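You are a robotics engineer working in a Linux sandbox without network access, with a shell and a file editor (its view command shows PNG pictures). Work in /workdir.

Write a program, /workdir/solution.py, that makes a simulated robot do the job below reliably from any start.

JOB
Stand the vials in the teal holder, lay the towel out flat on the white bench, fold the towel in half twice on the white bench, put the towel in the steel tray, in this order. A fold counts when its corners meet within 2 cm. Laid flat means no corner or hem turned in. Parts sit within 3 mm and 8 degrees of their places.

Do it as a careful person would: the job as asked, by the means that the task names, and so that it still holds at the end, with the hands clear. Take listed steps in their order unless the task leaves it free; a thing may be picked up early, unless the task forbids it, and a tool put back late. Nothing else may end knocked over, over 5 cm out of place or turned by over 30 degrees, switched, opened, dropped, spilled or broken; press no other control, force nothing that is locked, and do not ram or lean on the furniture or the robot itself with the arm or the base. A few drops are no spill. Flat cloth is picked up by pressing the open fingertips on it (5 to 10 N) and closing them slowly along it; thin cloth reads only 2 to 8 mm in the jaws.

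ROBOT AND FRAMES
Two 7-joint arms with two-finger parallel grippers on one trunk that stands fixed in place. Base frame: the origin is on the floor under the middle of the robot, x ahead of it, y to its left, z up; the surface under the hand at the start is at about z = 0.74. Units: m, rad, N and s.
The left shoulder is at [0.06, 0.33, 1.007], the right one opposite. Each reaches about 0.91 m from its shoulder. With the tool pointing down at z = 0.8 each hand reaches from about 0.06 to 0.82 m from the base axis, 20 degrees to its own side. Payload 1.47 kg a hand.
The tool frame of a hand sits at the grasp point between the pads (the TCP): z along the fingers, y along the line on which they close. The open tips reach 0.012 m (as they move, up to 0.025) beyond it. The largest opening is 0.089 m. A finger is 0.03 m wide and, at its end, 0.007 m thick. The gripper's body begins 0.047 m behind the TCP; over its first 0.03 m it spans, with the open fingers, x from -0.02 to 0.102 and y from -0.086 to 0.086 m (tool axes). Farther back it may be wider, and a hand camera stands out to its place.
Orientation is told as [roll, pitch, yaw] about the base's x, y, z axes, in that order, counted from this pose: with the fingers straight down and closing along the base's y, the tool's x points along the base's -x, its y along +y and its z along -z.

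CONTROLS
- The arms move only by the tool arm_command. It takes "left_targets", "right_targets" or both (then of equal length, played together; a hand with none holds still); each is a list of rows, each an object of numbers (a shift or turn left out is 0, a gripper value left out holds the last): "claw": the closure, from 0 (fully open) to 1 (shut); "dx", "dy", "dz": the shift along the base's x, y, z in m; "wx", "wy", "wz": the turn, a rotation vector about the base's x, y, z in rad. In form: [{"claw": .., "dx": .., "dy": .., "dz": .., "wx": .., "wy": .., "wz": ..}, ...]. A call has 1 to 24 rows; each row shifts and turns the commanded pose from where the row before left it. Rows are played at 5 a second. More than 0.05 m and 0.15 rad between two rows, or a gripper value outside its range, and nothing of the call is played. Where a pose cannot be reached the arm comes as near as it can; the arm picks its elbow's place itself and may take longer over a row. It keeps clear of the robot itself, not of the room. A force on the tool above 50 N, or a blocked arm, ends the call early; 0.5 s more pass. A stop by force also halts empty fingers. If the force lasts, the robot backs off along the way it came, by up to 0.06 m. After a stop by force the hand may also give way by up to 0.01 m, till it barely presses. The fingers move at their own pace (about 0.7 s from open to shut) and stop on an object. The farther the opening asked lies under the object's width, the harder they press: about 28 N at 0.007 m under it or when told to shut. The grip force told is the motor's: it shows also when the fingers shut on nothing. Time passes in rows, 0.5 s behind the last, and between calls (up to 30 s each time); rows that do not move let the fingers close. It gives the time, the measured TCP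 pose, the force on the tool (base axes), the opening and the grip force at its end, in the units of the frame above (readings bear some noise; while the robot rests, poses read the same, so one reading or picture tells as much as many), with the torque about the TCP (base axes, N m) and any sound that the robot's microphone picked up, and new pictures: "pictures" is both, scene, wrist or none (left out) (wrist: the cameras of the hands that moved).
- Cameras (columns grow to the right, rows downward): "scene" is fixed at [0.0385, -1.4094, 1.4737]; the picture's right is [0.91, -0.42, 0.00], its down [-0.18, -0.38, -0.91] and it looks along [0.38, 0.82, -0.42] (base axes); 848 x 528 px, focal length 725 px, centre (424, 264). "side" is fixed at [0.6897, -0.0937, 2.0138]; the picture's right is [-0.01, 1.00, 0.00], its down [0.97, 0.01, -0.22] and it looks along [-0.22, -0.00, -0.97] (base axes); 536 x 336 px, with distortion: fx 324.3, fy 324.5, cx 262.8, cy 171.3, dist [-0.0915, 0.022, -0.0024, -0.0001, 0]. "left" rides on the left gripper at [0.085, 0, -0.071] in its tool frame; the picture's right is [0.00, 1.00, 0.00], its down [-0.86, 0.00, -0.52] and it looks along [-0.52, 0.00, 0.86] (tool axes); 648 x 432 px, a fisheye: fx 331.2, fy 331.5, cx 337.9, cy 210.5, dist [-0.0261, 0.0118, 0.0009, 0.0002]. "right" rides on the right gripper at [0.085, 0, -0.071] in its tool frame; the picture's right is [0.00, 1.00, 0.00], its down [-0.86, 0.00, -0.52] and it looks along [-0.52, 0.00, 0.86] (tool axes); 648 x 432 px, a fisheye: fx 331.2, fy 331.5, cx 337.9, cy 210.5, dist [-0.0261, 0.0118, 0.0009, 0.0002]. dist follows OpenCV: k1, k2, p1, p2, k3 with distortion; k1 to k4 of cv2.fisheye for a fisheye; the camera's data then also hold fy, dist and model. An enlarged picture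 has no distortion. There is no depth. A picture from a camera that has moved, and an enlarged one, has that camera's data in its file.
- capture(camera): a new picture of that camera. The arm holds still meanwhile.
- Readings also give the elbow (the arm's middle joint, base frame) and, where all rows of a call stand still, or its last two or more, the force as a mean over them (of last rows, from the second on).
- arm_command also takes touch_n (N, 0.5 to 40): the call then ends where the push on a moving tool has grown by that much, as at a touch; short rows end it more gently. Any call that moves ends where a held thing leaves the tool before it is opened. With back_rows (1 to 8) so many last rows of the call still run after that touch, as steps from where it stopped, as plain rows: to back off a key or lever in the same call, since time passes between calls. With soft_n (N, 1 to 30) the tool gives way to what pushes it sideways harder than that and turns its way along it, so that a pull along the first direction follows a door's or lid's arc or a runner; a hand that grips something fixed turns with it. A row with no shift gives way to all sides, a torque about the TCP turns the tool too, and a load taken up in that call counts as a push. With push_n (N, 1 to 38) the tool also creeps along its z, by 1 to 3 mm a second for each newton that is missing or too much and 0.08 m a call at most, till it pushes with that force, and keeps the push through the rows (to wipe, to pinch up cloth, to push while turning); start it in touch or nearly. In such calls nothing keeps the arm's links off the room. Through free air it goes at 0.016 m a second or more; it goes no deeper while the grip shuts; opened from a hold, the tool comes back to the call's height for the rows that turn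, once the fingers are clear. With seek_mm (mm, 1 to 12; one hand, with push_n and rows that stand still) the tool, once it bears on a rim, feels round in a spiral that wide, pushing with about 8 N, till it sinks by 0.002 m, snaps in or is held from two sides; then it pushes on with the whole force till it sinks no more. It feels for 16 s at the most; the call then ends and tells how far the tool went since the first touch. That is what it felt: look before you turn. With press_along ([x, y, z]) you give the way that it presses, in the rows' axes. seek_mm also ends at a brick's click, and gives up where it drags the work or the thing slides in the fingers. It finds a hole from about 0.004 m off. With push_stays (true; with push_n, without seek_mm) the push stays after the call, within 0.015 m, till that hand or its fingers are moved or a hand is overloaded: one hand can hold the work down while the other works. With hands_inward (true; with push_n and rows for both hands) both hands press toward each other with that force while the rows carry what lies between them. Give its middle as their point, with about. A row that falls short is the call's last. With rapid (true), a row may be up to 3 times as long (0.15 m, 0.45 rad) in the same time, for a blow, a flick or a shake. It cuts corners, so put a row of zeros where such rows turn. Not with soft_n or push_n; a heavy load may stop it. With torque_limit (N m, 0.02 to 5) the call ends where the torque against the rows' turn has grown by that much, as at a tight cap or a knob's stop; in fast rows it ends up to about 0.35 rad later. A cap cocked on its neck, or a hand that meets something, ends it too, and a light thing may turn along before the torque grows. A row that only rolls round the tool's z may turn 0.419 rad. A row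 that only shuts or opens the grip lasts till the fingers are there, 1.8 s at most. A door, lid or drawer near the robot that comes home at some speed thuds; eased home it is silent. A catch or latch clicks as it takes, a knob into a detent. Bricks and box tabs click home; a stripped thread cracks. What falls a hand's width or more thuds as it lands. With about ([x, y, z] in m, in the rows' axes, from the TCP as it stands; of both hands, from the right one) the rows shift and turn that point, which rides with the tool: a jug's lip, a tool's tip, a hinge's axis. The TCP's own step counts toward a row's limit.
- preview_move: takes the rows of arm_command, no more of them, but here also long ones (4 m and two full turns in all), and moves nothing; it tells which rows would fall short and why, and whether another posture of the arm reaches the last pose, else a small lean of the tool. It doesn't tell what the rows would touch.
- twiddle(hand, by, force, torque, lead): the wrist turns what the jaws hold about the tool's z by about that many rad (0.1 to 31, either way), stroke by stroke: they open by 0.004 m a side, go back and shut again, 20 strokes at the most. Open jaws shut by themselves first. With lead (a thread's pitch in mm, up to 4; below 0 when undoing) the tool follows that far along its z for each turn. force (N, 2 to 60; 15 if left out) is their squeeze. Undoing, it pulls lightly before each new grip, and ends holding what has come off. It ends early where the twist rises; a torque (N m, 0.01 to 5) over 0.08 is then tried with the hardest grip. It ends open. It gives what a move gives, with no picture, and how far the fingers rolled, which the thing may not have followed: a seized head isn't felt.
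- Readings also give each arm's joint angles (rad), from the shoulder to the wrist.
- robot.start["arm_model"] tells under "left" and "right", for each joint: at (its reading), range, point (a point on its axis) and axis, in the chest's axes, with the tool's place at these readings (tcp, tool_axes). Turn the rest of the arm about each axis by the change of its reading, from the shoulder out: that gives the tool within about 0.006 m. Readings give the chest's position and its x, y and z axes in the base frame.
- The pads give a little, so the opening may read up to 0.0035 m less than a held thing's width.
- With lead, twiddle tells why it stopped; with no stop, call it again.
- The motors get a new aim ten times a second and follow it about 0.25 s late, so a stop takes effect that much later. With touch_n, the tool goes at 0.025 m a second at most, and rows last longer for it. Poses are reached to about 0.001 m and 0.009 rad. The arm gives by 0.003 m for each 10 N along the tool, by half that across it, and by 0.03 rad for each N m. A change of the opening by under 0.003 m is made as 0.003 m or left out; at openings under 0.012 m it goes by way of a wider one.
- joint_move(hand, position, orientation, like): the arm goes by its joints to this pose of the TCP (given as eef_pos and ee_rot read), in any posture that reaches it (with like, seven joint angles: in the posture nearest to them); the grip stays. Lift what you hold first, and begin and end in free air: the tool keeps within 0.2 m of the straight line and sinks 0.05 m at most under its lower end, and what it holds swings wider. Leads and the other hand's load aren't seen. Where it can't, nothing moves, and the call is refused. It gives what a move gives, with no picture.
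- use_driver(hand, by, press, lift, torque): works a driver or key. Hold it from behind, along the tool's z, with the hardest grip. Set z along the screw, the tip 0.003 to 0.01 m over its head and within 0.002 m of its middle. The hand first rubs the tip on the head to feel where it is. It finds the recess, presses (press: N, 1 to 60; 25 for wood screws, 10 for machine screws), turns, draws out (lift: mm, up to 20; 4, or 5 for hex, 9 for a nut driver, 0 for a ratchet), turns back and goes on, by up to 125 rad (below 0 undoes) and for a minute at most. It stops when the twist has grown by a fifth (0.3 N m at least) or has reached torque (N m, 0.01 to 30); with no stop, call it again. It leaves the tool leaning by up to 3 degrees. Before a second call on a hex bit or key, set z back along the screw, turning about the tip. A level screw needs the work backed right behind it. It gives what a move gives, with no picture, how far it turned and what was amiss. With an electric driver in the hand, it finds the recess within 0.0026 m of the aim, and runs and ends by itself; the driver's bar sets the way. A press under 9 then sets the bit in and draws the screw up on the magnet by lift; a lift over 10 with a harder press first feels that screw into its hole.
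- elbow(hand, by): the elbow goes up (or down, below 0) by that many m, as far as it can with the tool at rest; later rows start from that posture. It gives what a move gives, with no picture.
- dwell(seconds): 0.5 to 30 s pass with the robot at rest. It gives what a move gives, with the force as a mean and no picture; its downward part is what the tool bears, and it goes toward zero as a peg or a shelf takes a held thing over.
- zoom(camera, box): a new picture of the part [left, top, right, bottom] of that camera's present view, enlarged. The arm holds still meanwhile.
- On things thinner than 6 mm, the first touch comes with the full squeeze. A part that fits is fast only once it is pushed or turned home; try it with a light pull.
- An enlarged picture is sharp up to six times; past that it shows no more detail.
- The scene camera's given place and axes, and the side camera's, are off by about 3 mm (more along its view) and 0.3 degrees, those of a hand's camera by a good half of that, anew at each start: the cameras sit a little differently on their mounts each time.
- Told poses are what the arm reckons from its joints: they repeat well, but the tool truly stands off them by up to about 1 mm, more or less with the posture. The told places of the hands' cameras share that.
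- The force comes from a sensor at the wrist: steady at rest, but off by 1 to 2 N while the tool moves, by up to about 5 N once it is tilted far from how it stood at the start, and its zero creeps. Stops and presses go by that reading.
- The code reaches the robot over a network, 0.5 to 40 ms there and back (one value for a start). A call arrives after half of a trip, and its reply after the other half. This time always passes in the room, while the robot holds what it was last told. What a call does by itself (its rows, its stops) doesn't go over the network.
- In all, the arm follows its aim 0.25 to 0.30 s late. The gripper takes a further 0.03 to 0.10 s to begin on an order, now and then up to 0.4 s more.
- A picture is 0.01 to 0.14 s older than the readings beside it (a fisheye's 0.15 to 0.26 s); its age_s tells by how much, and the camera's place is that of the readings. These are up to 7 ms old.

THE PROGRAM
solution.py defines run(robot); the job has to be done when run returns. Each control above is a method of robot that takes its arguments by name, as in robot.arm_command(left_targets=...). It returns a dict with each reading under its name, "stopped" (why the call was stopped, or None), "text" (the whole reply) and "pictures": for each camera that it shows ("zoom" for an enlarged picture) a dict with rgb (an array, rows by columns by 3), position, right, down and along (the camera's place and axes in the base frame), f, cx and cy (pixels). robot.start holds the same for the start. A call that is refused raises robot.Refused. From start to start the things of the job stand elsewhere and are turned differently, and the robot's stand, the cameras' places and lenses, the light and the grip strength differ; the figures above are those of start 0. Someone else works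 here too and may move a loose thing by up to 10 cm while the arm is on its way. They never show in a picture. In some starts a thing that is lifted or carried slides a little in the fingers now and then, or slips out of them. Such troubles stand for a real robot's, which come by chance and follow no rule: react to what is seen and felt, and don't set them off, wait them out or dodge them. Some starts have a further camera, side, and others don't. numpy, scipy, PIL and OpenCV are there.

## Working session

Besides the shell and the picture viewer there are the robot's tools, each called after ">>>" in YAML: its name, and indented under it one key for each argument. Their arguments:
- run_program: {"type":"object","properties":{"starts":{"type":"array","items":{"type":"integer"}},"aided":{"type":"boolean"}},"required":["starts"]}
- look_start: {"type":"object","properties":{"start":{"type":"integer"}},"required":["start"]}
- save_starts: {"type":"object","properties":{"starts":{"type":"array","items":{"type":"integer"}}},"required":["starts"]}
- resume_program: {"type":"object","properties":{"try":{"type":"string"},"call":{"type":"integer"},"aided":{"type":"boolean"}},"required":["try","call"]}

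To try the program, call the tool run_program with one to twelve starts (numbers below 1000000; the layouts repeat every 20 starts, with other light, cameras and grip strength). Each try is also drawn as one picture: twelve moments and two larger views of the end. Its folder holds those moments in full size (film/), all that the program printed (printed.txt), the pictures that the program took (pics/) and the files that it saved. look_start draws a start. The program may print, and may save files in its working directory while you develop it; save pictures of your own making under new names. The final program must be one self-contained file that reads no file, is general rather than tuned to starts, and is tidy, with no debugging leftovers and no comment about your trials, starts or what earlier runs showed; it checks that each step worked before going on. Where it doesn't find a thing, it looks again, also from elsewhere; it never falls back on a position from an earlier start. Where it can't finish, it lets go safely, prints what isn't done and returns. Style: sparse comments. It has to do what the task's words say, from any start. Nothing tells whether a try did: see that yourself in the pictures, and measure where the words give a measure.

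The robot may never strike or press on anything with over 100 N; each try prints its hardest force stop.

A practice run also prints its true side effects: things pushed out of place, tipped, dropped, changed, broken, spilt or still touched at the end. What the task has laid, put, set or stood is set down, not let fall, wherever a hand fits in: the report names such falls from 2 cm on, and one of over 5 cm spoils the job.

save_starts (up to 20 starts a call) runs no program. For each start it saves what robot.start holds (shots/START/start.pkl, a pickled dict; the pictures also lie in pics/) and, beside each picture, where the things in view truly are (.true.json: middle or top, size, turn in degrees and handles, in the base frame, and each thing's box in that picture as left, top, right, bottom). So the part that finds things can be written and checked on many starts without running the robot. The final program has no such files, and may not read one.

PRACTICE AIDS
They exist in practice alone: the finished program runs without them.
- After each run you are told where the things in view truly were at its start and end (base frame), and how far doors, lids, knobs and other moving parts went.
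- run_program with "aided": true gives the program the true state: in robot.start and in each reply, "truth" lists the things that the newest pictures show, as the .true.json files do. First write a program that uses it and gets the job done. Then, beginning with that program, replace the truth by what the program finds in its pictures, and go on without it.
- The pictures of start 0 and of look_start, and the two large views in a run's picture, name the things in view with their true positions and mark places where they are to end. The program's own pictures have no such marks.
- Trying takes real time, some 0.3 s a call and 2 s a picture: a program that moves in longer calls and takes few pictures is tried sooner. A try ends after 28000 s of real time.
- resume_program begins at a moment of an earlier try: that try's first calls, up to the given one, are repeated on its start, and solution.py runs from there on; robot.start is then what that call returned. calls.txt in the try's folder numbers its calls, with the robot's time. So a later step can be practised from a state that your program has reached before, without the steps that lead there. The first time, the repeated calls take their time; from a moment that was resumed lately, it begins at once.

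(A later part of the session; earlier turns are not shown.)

>>> run_program:
  starts: [400,401,402,404,405,406,407,411,415,419,423,428]
  aided: true

```text
start 400: the program ran to its end; ended at 239 s after 130 calls; force stops 0; side effects: none; picture: runs/067_start400/film.png
truly, at the start (base frame, m): spore vial middle [0.261, 0.24, 0.774], turned -90.0 degrees; spore vial middle [0.261, 0.195, 0.774], turned -90.0 degrees; spore vial middle [0.261, 0.15, 0.774], turned -90.0 degrees; towel middle [0.473, 0.19, 0.761], its own corners [[0.473, 0.168, 0.741], [0.423, 0.067, 0.75], [0.546, 0.221, 0.741], [0.496, 0.336, 0.741]], 24% lying open; white bench top [0.543, -0.105, 0.74], turned -90.0 degrees; tray top [0.427, -0.415, 0.744], turned -90.0 degrees; steel tray middle [0.409, -0.415, 0.76], turned -90.0 degrees
truly, at the end (base frame, m): spore vial middle [0.261, 0.24, 0.774], turned -90.0 degrees; spore vial middle [0.261, 0.195, 0.774], turned -90.0 degrees; spore vial middle [0.261, 0.15, 0.774], turned -90.0 degrees; towel middle [0.437, -0.411, 0.747], its own corners [[0.524, -0.325, 0.75], [0.518, -0.324, 0.753], [0.516, -0.323, 0.747], [0.522, -0.324, 0.747]], 26% lying open; white bench top [0.543, -0.105, 0.74], turned -90.0 degrees; tray top [0.427, -0.415, 0.744], turned -90.0 degrees; steel tray middle [0.409, -0.415, 0.76], turned -90.0 degrees

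start 401: the program ran to its end; ended at 158 s after 88 calls; force stops 0; side effects: none; picture: runs/067_start401/film.png
truly, at the start (base frame, m): spore vial middle [0.261, 0.34, 0.774], turned -90.0 degrees; spore vial middle [0.261, 0.295, 0.774], turned -90.0 degrees; spore vial middle [0.261, 0.25, 0.774], turned -90.0 degrees; towel middle [0.473, 0.29, 0.761], its own corners [[0.473, 0.268, 0.741], [0.423, 0.167, 0.75], [0.546, 0.321, 0.741], [0.496, 0.436, 0.741]], 24% lying open; white bench top [0.543, -0.005, 0.74], turned -90.0 degrees; tray top [0.427, -0.315, 0.744], turned -90.0 degrees; funnel lid middle [0.274, 0.725, 0.752], turned -90.0 degrees; funnel lid middle [0.284, 0.81, 0.752], turned -90.0 degrees; guard filter middle [0.399, 0.795, 0.765], turned -90.0 degrees; funnel lid middle [0.274, 0.895, 0.752], turned -90.0 degrees; filter funnel middle [0.519, 0.855, 0.771], turned -90.0 degrees; steel tray middle [0.409, -0.315, 0.76], turned -90.0 degrees
truly, at the end (base frame, m): spore vial middle [0.261, 0.34, 0.774], turned -90.0 degrees; spore vial middle [0.261, 0.295, 0.774], turned -90.0 degrees; spore vial middle [0.261, 0.25, 0.774], turned -90.0 degrees; towel middle [0.401, 0.04, 0.745], its own corners [[0.482, -0.073, 0.741], [0.454, -0.18, 0.741], [0.561, 0.157, 0.742], [0.385, 0.213, 0.743]], 56% lying open; white bench top [0.543, -0.005, 0.74], turned -90.0 degrees; tray top [0.427, -0.315, 0.744], turned -90.0 degrees

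start 402: the program ran to its end; ended at 249 s after 129 calls; force stops 0; side effects: none; picture: runs/067_start402/film.png
truly, at the start (base frame, m): spore vial middle [0.261, 0.34, 0.774], turned -90.0 degrees; spore vial middle [0.261, 0.295, 0.774], turned -90.0 degrees; spore vial middle [0.261, 0.25, 0.774], turned -90.0 degrees; towel middle [0.473, 0.29, 0.761], its own corners [[0.473, 0.268, 0.741], [0.423, 0.167, 0.75], [0.546, 0.321, 0.741], [0.496, 0.436, 0.741]], 24% lying open; white bench top [0.543, -0.005, 0.74], turned -90.0 degrees; tray top [0.427, -0.315, 0.744], turned -90.0 degrees
truly, at the end (base frame, m): spore vial middle [0.261, 0.34, 0.774], turned -90.0 degrees; spore vial middle [0.261, 0.295, 0.774], turned -90.0 degrees; spore vial middle [0.261, 0.25, 0.774], turned -90.0 degrees; towel middle [0.425, -0.303, 0.747], its own corners [[0.514, -0.223, 0.75], [0.511, -0.219, 0.752], [0.506, -0.217, 0.746], [0.514, -0.219, 0.746]], 26% lying open; white bench top [0.543, -0.005, 0.74], turned -90.0 degrees; tray top [0.427, -0.315, 0.744], turned -90.0 degrees; steel tray middle [0.409, -0.315, 0.76], turned -90.0 degrees

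start 404: the program ran to its end; ended at 256 s after 136 calls; force stops 0; side effects: none; picture: runs/067_start404/film.png
truly, at the start (base frame, m): spore vial middle [0.361, 0.24, 0.774], turned -90.0 degrees; spore vial middle [0.361, 0.195, 0.774], turned -90.0 degrees; spore vial middle [0.361, 0.15, 0.774], turned -90.0 degrees; towel middle [0.573, 0.19, 0.761], its own corners [[0.573, 0.168, 0.741], [0.523, 0.067, 0.75], [0.646, 0.221, 0.741], [0.596, 0.336, 0.741]], 24% lying open; white bench top [0.643, -0.105, 0.74], turned -90.0 degrees; tray top [0.527, -0.415, 0.744], turned -90.0 degrees; steel tray middle [0.509, -0.415, 0.76], turned -90.0 degrees
truly, at the end (base frame, m): spore vial middle [0.361, 0.24, 0.774], turned -90.0 degrees; spore vial middle [0.361, 0.195, 0.774], turned -90.0 degrees; spore vial middle [0.361, 0.15, 0.774], turned -90.0 degrees; towel middle [0.539, -0.414, 0.747], its own corners [[0.628, -0.327, 0.752], [0.623, -0.329, 0.753], [0.621, -0.33, 0.745], [0.627, -0.336, 0.745]], 26% lying open; white bench top [0.643, -0.105, 0.74], turned -90.0 degrees; tray top [0.527, -0.415, 0.744], turned -90.0 degrees; steel tray middle [0.509, -0.415, 0.76], turned -90.0 degrees

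start 405: the program ran to its end; ended at 159 s after 84 calls; force stops 0; side effects: none; picture: runs/067_start405/film.png
truly, at the start (base frame, m): spore vial middle [0.261, 0.24, 0.774], turned -90.0 degrees; spore vial middle [0.261, 0.195, 0.774], turned -90.0 degrees; spore vial middle [0.261, 0.15, 0.774], turned -90.0 degrees; towel middle [0.473, 0.19, 0.761], its own corners [[0.473, 0.168, 0.741], [0.423, 0.067, 0.75], [0.546, 0.221, 0.741], [0.496, 0.336, 0.741]], 24% lying open; white bench top [0.543, -0.105, 0.74], turned -90.0 degrees; tray top [0.427, -0.415, 0.744], turned -90.0 degrees
truly, at the end (base frame, m): spore vial middle [0.261, 0.24, 0.774], turned -90.0 degrees; spore vial middle [0.261, 0.195, 0.774], turned -90.0 degrees; spore vial middle [0.261, 0.15, 0.774], turned -90.0 degrees; towel middle [0.511, 0.0, 0.742], its own corners [[0.338, -0.18, 0.741], [0.682, -0.171, 0.741], [0.673, 0.179, 0.742], [0.365, 0.155, 0.741]], 96% lying open; white bench top [0.543, -0.105, 0.74], turned -90.0 degrees; tray top [0.427, -0.415, 0.744], turned -90.0 degrees

start 406: the program ran to its end; ended at 164 s after 92 calls; force stops 0; side effects: none; picture: runs/067_start406/film.png
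truly, at the start (base frame, m): spore vial middle [0.311, 0.24, 0.774], turned -90.0 degrees; spore vial middle [0.311, 0.195, 0.774], turned -90.0 degrees; spore vial middle [0.311, 0.15, 0.774], turned -90.0 degrees; towel middle [0.523, 0.19, 0.761], its own corners [[0.523, 0.168, 0.741], [0.473, 0.067, 0.75], [0.596, 0.221, 0.741], [0.546, 0.336, 0.741]], 24% lying open; white bench top [0.593, -0.105, 0.74], turned -90.0 degrees; tray top [0.477, -0.415, 0.744], turned -90.0 degrees; steel tray middle [0.459, -0.415, 0.76], turned -90.0 degrees
truly, at the end (base frame, m): spore vial middle [0.311, 0.24, 0.774], turned -90.0 degrees; spore vial middle [0.311, 0.195, 0.774], turned -90.0 degrees; spore vial middle [0.311, 0.15, 0.774], turned -90.0 degrees; towel middle [0.532, 0.035, 0.743], its own corners [[0.377, -0.142, 0.743], [0.716, -0.121, 0.751], [0.665, 0.11, 0.741], [0.395, 0.16, 0.743]], 84% lying open; white bench top [0.593, -0.105, 0.74], turned -90.0 degrees; tray top [0.477, -0.415, 0.744], turned -90.0 degrees

start 407: the program ran to its end; ended at 292 s after 150 calls; force stops 0; side effects: none; picture: runs/067_start407/film.png
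truly, at the start (base frame, m): spore vial middle [0.261, 0.34, 0.774], turned -90.0 degrees; spore vial middle [0.261, 0.295, 0.774], turned -90.0 degrees; spore vial middle [0.261, 0.25, 0.774], turned -90.0 degrees; towel middle [0.473, 0.29, 0.761], its own corners [[0.473, 0.268, 0.741], [0.423, 0.167, 0.75], [0.546, 0.321, 0.741], [0.496, 0.436, 0.741]], 24% lying open; white bench top [0.543, -0.005, 0.74], turned -90.0 degrees; tray top [0.427, -0.315, 0.744], turned -90.0 degrees
truly, at the end (base frame, m): spore vial middle [0.261, 0.34, 0.774], turned -90.0 degrees; spore vial middle [0.261, 0.295, 0.774], turned -90.0 degrees; spore vial middle [0.261, 0.25, 0.774], turned -90.0 degrees; towel middle [0.438, -0.308, 0.748], its own corners [[0.531, -0.232, 0.755], [0.508, -0.229, 0.76], [0.524, -0.217, 0.748], [0.52, -0.219, 0.749]], 25% lying open; white bench top [0.543, -0.005, 0.74], turned -90.0 degrees; tray top [0.427, -0.315, 0.744], turned -90.0 degrees; steel tray middle [0.409, -0.315, 0.76], turned -90.0 degrees

start 411: the program ran to its end; ended at 199 s after 107 calls; force stops 0; side effects: none; picture: runs/067_start411/film.png
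truly, at the start (base frame, m): spore vial middle [0.411, 0.29, 0.774], turned -90.0 degrees; spore vial middle [0.411, 0.245, 0.774], turned -90.0 degrees; spore vial middle [0.411, 0.2, 0.774], turned -90.0 degrees; towel middle [0.623, 0.24, 0.761], its own corners [[0.623, 0.218, 0.741], [0.573, 0.117, 0.75], [0.696, 0.271, 0.741], [0.646, 0.386, 0.741]], 24% lying open; white bench top [0.693, -0.055, 0.74], turned -90.0 degrees; tray top [0.577, -0.365, 0.744], turned -90.0 degrees; steel tray middle [0.559, -0.365, 0.76], turned -90.0 degrees
truly, at the end (base frame, m): spore vial middle [0.411, 0.29, 0.774], turned -90.0 degrees; spore vial middle [0.411, 0.245, 0.774], turned -90.0 degrees; spore vial middle [0.411, 0.2, 0.774], turned -90.0 degrees; towel middle [0.535, 0.013, 0.742], its own corners [[0.357, 0.099, 0.742], [0.354, 0.097, 0.741], [0.712, 0.094, 0.744], [0.713, 0.1, 0.747]], 51% lying open; white bench top [0.693, -0.055, 0.74], turned -90.0 degrees; tray top [0.577, -0.365, 0.744], turned -90.0 degrees; steel tray middle [0.559, -0.365, 0.76], turned -90.0 degrees

start 415: the program ran to its end; ended at 149 s after 80 calls; force stops 0; side effects: none; picture: runs/067_start415/film.png
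truly, at the start (base frame, m): spore vial middle [0.411, 0.29, 0.774], turned -90.0 degrees; spore vial middle [0.411, 0.245, 0.774], turned -90.0 degrees; spore vial middle [0.411, 0.2, 0.774], turned -90.0 degrees; towel middle [0.623, 0.24, 0.761], its own corners [[0.623, 0.218, 0.741], [0.573, 0.117, 0.75], [0.696, 0.271, 0.741], [0.646, 0.386, 0.741]], 24% lying open; white bench top [0.693, -0.055, 0.74], turned -90.0 degrees; tray top [0.577, -0.365, 0.744], turned -90.0 degrees; steel tray middle [0.559, -0.365, 0.76], turned -90.0 degrees
truly, at the end (base frame, m): spore vial middle [0.411, 0.29, 0.774], turned -90.0 degrees; spore vial middle [0.411, 0.245, 0.774], turned -90.0 degrees; spore vial middle [0.411, 0.2, 0.774], turned -90.0 degrees; towel middle [0.541, 0.014, 0.742], its own corners [[0.362, 0.096, 0.746], [0.382, 0.082, 0.75], [0.72, 0.097, 0.741], [0.719, 0.1, 0.741]], 50% lying open; white bench top [0.693, -0.055, 0.74], turned -90.0 degrees; tray top [0.577, -0.365, 0.744], turned -90.0 degrees; steel tray middle [0.559, -0.365, 0.76], turned -90.0 degrees

start 419: the program ran to its end; ended at 202 s after 105 calls; force stops 0; side effects: none; picture: runs/067_start419/film.png
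truly, at the start (base frame, m): spore vial middle [0.311, 0.39, 0.774], turned -90.0 degrees; spore vial middle [0.311, 0.345, 0.774], turned -90.0 degrees; spore vial middle [0.311, 0.3, 0.774], turned -90.0 degrees; towel middle [0.523, 0.34, 0.761], its own corners [[0.523, 0.318, 0.741], [0.473, 0.217, 0.75], [0.596, 0.371, 0.741], [0.546, 0.486, 0.741]], 24% lying open; white bench top [0.593, 0.045, 0.74], turned -90.0 degrees; tray top [0.477, -0.265, 0.744], turned -90.0 degrees; funnel lid middle [0.324, 0.775, 0.752], turned -90.0 degrees; measuring flask middle [0.859, 0.445, 0.845], turned -80.0 degrees; steel tray middle [0.459, -0.265, 0.76], turned -90.0 degrees
truly, at the end (base frame, m): spore vial middle [0.311, 0.39, 0.774], turned -90.0 degrees; spore vial middle [0.311, 0.345, 0.774], turned -90.0 degrees; spore vial middle [0.311, 0.3, 0.774], turned -90.0 degrees; towel middle [0.52, -0.03, 0.751], its own corners [[0.63, 0.055, 0.741], [0.613, 0.057, 0.749], [0.396, 0.052, 0.741], [0.386, 0.051, 0.741]], 32% lying open; white bench top [0.593, 0.045, 0.74], turned -90.0 degrees; tray top [0.477, -0.265, 0.744], turned -90.0 degrees; steel tray middle [0.459, -0.265, 0.76], turned -90.0 degrees

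start 423: the program ran to its end; ended at 288 s after 162 calls; force stops 0; side effects: none; picture: runs/067_start423/film.png
truly, at the start (base frame, m): spore vial middle [0.261, 0.34, 0.774], turned -90.0 degrees; spore vial middle [0.261, 0.295, 0.774], turned -90.0 degrees; spore vial middle [0.261, 0.25, 0.774], turned -90.0 degrees; towel middle [0.473, 0.29, 0.761], its own corners [[0.473, 0.268, 0.741], [0.423, 0.167, 0.75], [0.546, 0.321, 0.741], [0.496, 0.436, 0.741]], 24% lying open; white bench top [0.543, -0.005, 0.74], turned -90.0 degrees; tray top [0.427, -0.315, 0.744], turned -90.0 degrees; steel tray middle [0.409, -0.315, 0.76], turned -90.0 degrees; measuring flask middle [0.809, 0.395, 0.845], turned -80.0 degrees; measuring cylinder middle [0.809, 0.615, 0.865], turned -100.0 degrees
truly, at the end (base frame, m): spore vial middle [0.261, 0.34, 0.774], turned -90.0 degrees; spore vial middle [0.261, 0.295, 0.774], turned -90.0 degrees; spore vial middle [0.261, 0.25, 0.774], turned -90.0 degrees; towel middle [0.437, -0.312, 0.747], its own corners [[0.52, -0.223, 0.753], [0.52, -0.232, 0.745], [0.525, -0.228, 0.747], [0.511, -0.243, 0.751]], 26% lying open; white bench top [0.543, -0.005, 0.74], turned -90.0 degrees; tray top [0.427, -0.315, 0.744], turned -90.0 degrees; steel tray middle [0.409, -0.315, 0.76], turned -90.0 degrees

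start 428: the program ran to its end; ended at 282 s after 149 calls; force stops 0; side effects: none; picture: runs/067_start428/film.png
truly, at the start (base frame, m): spore vial middle [0.261, 0.24, 0.774], turned -90.0 degrees; spore vial middle [0.261, 0.195, 0.774], turned -90.0 degrees; spore vial middle [0.261, 0.15, 0.774], turned -90.0 degrees; towel middle [0.473, 0.19, 0.761], its own corners [[0.473, 0.168, 0.741], [0.423, 0.067, 0.75], [0.546, 0.221, 0.741], [0.496, 0.336, 0.741]], 24% lying open; white bench top [0.543, -0.105, 0.74], turned -90.0 degrees; tray top [0.427, -0.415, 0.744], turned -90.0 degrees; steel tray middle [0.409, -0.415, 0.76], turned -90.0 degrees; measuring flask middle [0.809, 0.295, 0.845], turned -80.0 degrees
truly, at the end (base frame, m): spore vial middle [0.261, 0.24, 0.774], turned -90.0 degrees; spore vial middle [0.261, 0.195, 0.774], turned -90.0 degrees; spore vial middle [0.261, 0.15, 0.774], turned -90.0 degrees; towel middle [0.429, -0.42, 0.748], its own corners [[0.521, -0.342, 0.748], [0.515, -0.338, 0.753], [0.511, -0.333, 0.745], [0.515, -0.339, 0.749]], 26% lying open; white bench top [0.543, -0.105, 0.74], turned -90.0 degrees; tray top [0.427, -0.415, 0.744], turned -90.0 degrees; steel tray middle [0.409, -0.415, 0.76], turned -90.0 degrees
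```

```bash
cd /workdir && wc -l src/*.py dev/*.py && cat src/a_core.py
```

```text
   285 src/a_core.py
    92 src/b_view.py
   214 src/c_find.py
   170 src/e_job.py
   590 src/f_towel.py
    43 dev/base0.py
    17 dev/bites.py
    82 dev/dbg.py
    11 dev/ears.py
     7 dev/ed.py
    56 dev/exp.py
    17 dev/flat.py
    27 dev/flips.py
    16 dev/hangs.py
    21 dev/hemstep.py
    33 dev/ik.py
    12 dev/lib.py
    14 dev/lint.py
     9 dev/main.py
    17 dev/main_all.py
    26 dev/main_towel.py
    53 dev/mock.py
    24 dev/packs.py
    14 dev/peeks.py
    22 dev/pinch2.py
    25 dev/sheet.py
    29 dev/story.py
    23 dev/sum.py
    31 dev/x1.py
    47 dev/x10.py
    25 dev/x11.py
    30 dev/x12.py
    30 dev/x2.py
    21 dev/x3.py
    20 dev/x4.py
     8 dev/x5.py
    45 dev/x6.py
     5 dev/x7.py
    36 dev/x8.py
    38 dev/x9.py
  2285 total
"""Stands the vials in the holder, then spreads the towel, folds it twice and lays it in the tray."""
import itertools
from collections import namedtuple

import cv2
import numpy as np
from scipy.spatial.transform import Rotation

HANDS = ("left", "right")
SIDE = {"left": 1.0, "right": -1.0}
OTHER = {"left": "right", "right": "left"}
FINGERS_DOWN = np.diag([-1.0, 1.0, -1.0])
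UP = np.array([0.0, 0.0, 1.0])
AHEAD, LEFTWARD = np.eye(2)
UPRIGHT = np.zeros(2)
FULL_OPEN = 0.089
GIVE = 0.0003
STRETCH_LIMIT = 0.632

BENCH_Z = 0.74
CLOTH_Z = BENCH_Z + 0.002
TRAVEL_Z = BENCH_Z + 0.12
LOOK_Z = BENCH_Z + 0.40
VIAL_LENGTH = 0.06
CAP_RADIUS = 0.007
CAP_TOP_Z = BENCH_Z + 0.064
CAP_GRIP = 0.018
HOLDER_TOP_Z = BENCH_Z + 0.023
HOLDER_HALF = np.array([0.066, 0.018])
HOLE_RADIUS = 0.0066
RACK_HALF = np.array([0.076, 0.018])
HOLDER_TO_TRAY = 0.143
TRAY_HALF = 0.125
TRAY_FLOOR_Z = BENCH_Z + 0.004
TRAY_RIM_Z = BENCH_Z + 0.04
TOWEL = 0.358
HANGING = TOWEL / 2 - 0.015
FOLD_SLACK = 0.011

# lean: the way the fingers point from straight down, as a level vector whose length is the angle
Pose = namedtuple("Pose", "p yaw lean width", defaults=(UPRIGHT, None))


class Failed(Exception):
    pass


class Box(namedtuple("Box", "centre axis half")):
    """A level rectangle."""

    def local(self, xy):
        return (xy - self.centre) @ np.array([self.axis, across(self.axis)]).T

    def point(self, u, v):
        return self.centre + u * self.axis + v * across(self.axis)

    def gap(self, xy):
        return (abs(self.local(xy)) - self.half).max(-1)

    def corners(self):
        return np.array([self.point(u * self.half[0], v * self.half[1]) for u, v in ((1, 1), (-1, 1), (-1, -1), (1, -1))])


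def norm(v):
    return float(np.linalg.norm(v))


def unit(v):
    return np.asarray(v, float) / max(norm(v), 1e-9)


def heading(v):
    return float(np.arctan2(v[1], v[0]))


def along(angle):
    return np.array([np.cos(angle), np.sin(angle)])


def across(v):
    return np.array([-v[1], v[0]])


def turned(v, angle):
    return np.cos(angle) * v + np.sin(angle) * across(v)


def wrap(angle, period=2 * np.pi):
    return (angle + period / 2) % period - period / 2


def at(xy, z):
    return np.array([xy[0], xy[1], z], float)


def leaning(lean):
    return Rotation.from_rotvec([lean[1], -lean[0], 0.0]).as_matrix()


def tool_axes(yaw, lean):
    return leaning(lean) @ Rotation.from_rotvec(yaw * UP).as_matrix() @ FINGERS_DOWN


def tip_reach(width):
    """How far the fingertips stand beyond the TCP; the fingers swing on 55 mm links."""
    return np.sqrt(0.055 ** 2 - (width / 2 - 0.009) ** 2) - 0.03


def tips_at(point, yaw, lean=UPRIGHT, width=0.0):
    return Pose(point - tip_reach(width) * tool_axes(yaw, lean)[:, 2], yaw, lean, width)


def tips_over(xy, height, yaw, lean, width):
    """A pose in which the lowest edge of the fingertips is that high over the bench."""
    drop = abs(tool_axes(yaw, lean)[2, :2]) @ [0.015, width / 2 + 0.004]
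    return tips_at(at(xy, BENCH_Z + height + drop), yaw, lean, width)


def lower_tip_at(point, yaw, lean, width):
    """A pose, leaning across the jaws, in which the lower fingertip's lowest edge is at a point."""
    rising = at(np.cos(norm(lean)) * unit(lean), np.sin(norm(lean)))
    return tips_at(point + (width / 2 + 0.007) * rising, yaw, lean, width)


def shoulder(hand):
    return np.array([0.06, 0.33 * SIDE[hand], 1.007])


def azimuth(hand, p):
    return heading(p[:2] - shoulder(hand)[:2])


def wrist_turn(hand, p, yaw):
    """The last joint's angle from its stop; it is free from about 0.1 to 6.2 rad."""
    return SIDE[hand] * (yaw - azimuth(hand, p))


def within_wrist(hand, p, yaw, margin=0.3):
    return azimuth(hand, p) + SIDE[hand] * np.clip(wrist_turn(hand, p, yaw), margin, 2 * np.pi - margin)


def yaw_for(hand, p, camera_side):
    """The yaw within the wrist's range that puts the hand's camera on that side."""
    return azimuth(hand, p) + SIDE[hand] * (wrist_turn(hand, p, heading(-camera_side)) % (2 * np.pi))


def stretch(hand, pose):
    """The distance from shoulder to wrist that a pose needs."""
    down = tool_axes(pose.yaw, pose.lean)[:, 2]
    flange = pose.p - 0.247 * down - shoulder(hand)
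    axial = flange @ down
    return float(np.hypot(axial, norm(flange - axial * down) - 0.076))


def lean_to_reach(hand, tips, wanted=UPRIGHT):
    """A wanted lean, with as much outward lean added as the fingertips need to get to a point."""
    for angle in np.arange(0.0, 1.15, 0.02):
        lean = wanted + angle * along(azimuth(hand, tips))
        if stretch(hand, tips_at(tips, 0.0, lean)) < STRETCH_LIMIT:
            break
    return lean


class Arms:
    """Moves both hands through absolute poses and keeps the latest readings."""

    def __init__(self, robot):
        self.robot = robot
        self.state = robot.start
        self.aim = {hand: self.measured(hand) for hand in HANDS}

    def position(self, hand):
        return np.array(self.state[hand + "_eef_pos"], float)

    def axes(self, hand):
        return Rotation.from_euler("xyz", self.state[hand + "_ee_rot"]).as_matrix() @ FINGERS_DOWN

    def tips(self, hand):
        return self.position(hand) + tip_reach(self.width(hand)) * self.axes(hand)[:, 2]

    def force(self, hand):
        return np.array(self.state[hand + "_force"], float)

    def width(self, hand):
        return self.state[hand + "_grip_width"]

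    def joints(self, hand):
        return self.state[hand + "_joint angles"]

    def measured(self, hand):
        p, axes = self.position(hand), self.axes(hand)
        lean = unit(axes[:2, 2]) * np.arccos(np.clip(-axes[2, 2], -1, 1))
        yaw = heading(-leaning(lean).T @ axes[:, 0])
        wrist = azimuth(hand, p) + SIDE[hand] * (self.joints(hand)[6] + np.pi)
        return Pose(p - GIVE * self.force(hand)[2] * UP, wrist + wrap(yaw - wrist), lean)

    def rows(self, paths, step):
        """Cuts paths of equally many poses into rows that the hands play together."""
        rows = {hand: [] for hand in paths}
        last = {hand: self.aim[hand] for hand in paths}
        for goals in zip(*paths.values()):
            legs = [(last[hand], goal) for hand, goal in zip(paths, goals)]
            turn = 0.145 if any(norm(b.p - a.p) + norm(a.lean) + norm(b.lean) for a, b in legs) else 0.41
            need = max(max(norm(b.p - a.p) / step, (abs(b.yaw - a.yaw) + norm(b.lean - a.lean)) / turn) for a, b in legs)
            count = max(1, int(np.ceil(need - 1e-6)))
            for hand, (a, b) in zip(paths, legs):
                axes = [tool_axes(a.yaw + t * (b.yaw - a.yaw), a.lean + t * (b.lean - a.lean))
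                        for t in np.linspace(0, 1, count + 1)]
                for old, new in zip(axes, axes[1:]):
                    values = np.r_[(b.p - a.p) / count, Rotation.from_matrix(new @ old.T).as_rotvec()]
                    rows[hand].append(dict(zip(("dx", "dy", "dz", "wx", "wy", "wz"), map(float, values))))
                if b.width is not None:
                    rows[hand][-count]["claw"] = float(np.clip(1 - b.width / FULL_OPEN, 0, 1))
                last[hand] = b
        return rows

    def go(self, paths, step=0.045, **options):
        """Plays a pose or a list of poses for each hand; tells whether they were played to the end."""
        paths = {hand: [path] if isinstance(path, Pose) else path for hand, path in paths.items()}
        rows = self.rows(paths, step)
        for i in range(0, len(next(iter(rows.values()))), 24):
            targets = {hand + "_targets": r[i:i + 24] for hand, r in rows.items()}
            self.state = self.robot.arm_command(**targets, **options)
            cut = bool(self.state["stopped"]) or "out of reach" in self.state["text"]
            if cut:
                break
        for hand, path in paths.items():
            lost = cut or "push_n" in options or norm(path[-1].p - self.position(hand)) > 0.012
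            self.aim[hand] = self.measured(hand) if lost else path[-1]._replace(width=None)
        return not cut

    def shifted(self, hand, by=(0, 0, 0), width=None):
        return self.aim[hand]._replace(p=self.aim[hand].p + by, width=width)

    def swing(self, hand, pose, bends=None):
        """Goes by the joints, to a plain posture; the shoulder joints drift against each other otherwise."""
        upper, elbow, wrist = bends or (0.0, *self.joints(hand)[3:6:2])
        like = [-SIDE[hand] * azimuth(hand, pose.p), upper, 0.0, elbow, 0.0, wrist, wrist_turn(hand, pose.p, pose.yaw) - np.pi]
        angles = Rotation.from_matrix(tool_axes(pose.yaw, pose.lean) @ FINGERS_DOWN).as_euler("xyz")
        try:
            self.state = self.robot.joint_move(hand=hand, position=pose.p.tolist(), orientation=angles.tolist(),
                                               like=[float(q) for q in like])
        except self.robot.Refused:
            return
        self.aim[hand] = self.measured(hand)

    def rise(self, z, hands=HANDS):
        low = [hand for hand in hands if self.aim[hand].p[2] < z - 0.01]
        if low:
            self.go({hand: self.shifted(hand, (z - self.aim[hand].p[2]) * UP) for hand in low})

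    def roll(self, yaws):
        """Makes the larger part of a long turn on the spot, where the wrist is quickest."""
        paths = {}
        for hand, yaw in yaws.items():
            aim = self.aim[hand]._replace(lean=UPRIGHT)
            yaw = within_wrist(hand, aim.p, yaw, 0.7)
            if abs(yaw - aim.yaw) > 1.2:
                paths[hand] = [aim, aim._replace(yaw=yaw)]
        if paths:
            self.go(paths)

    def park(self, poses):
        """Takes empty hands up to poses high over the bench and well apart."""
        self.rise(TRAVEL_Z, list(poses))
        far = {hand: pose for hand, pose in poses.items() if abs(pose.yaw - self.aim[hand].yaw) > 2.0}
        if far:
            self.go({hand: pose._replace(lean=UPRIGHT, yaw=self.aim[hand].yaw + azimuth(hand, pose.p) - azimuth(hand, self.aim[hand].p))
                     if hand in far else pose for hand, pose in poses.items()})
            self.roll({hand: pose.yaw for hand, pose in far.items()})
        self.go({hand: [pose, pose] for hand, pose in poses.items()})
        for hand, pose in poses.items():
            if abs(self.joints(hand)[2]) > 0.9 or norm(self.aim[hand].p - pose.p) > 0.02:
                self.swing(hand, pose)

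    def sync(self, hands=HANDS):
        """Reckons the next move from where the hands are, not from where they were sent."""
        for hand in hands:
            self.aim[hand] = self.measured(hand)

    def look(self, camera):
        return View(self.robot.capture(camera=camera)["pictures"][camera])

    def zoom(self, camera, box):
        return View(self.robot.zoom(camera=camera, box=[int(v) for v in box])["pictures"]["zoom"])
```

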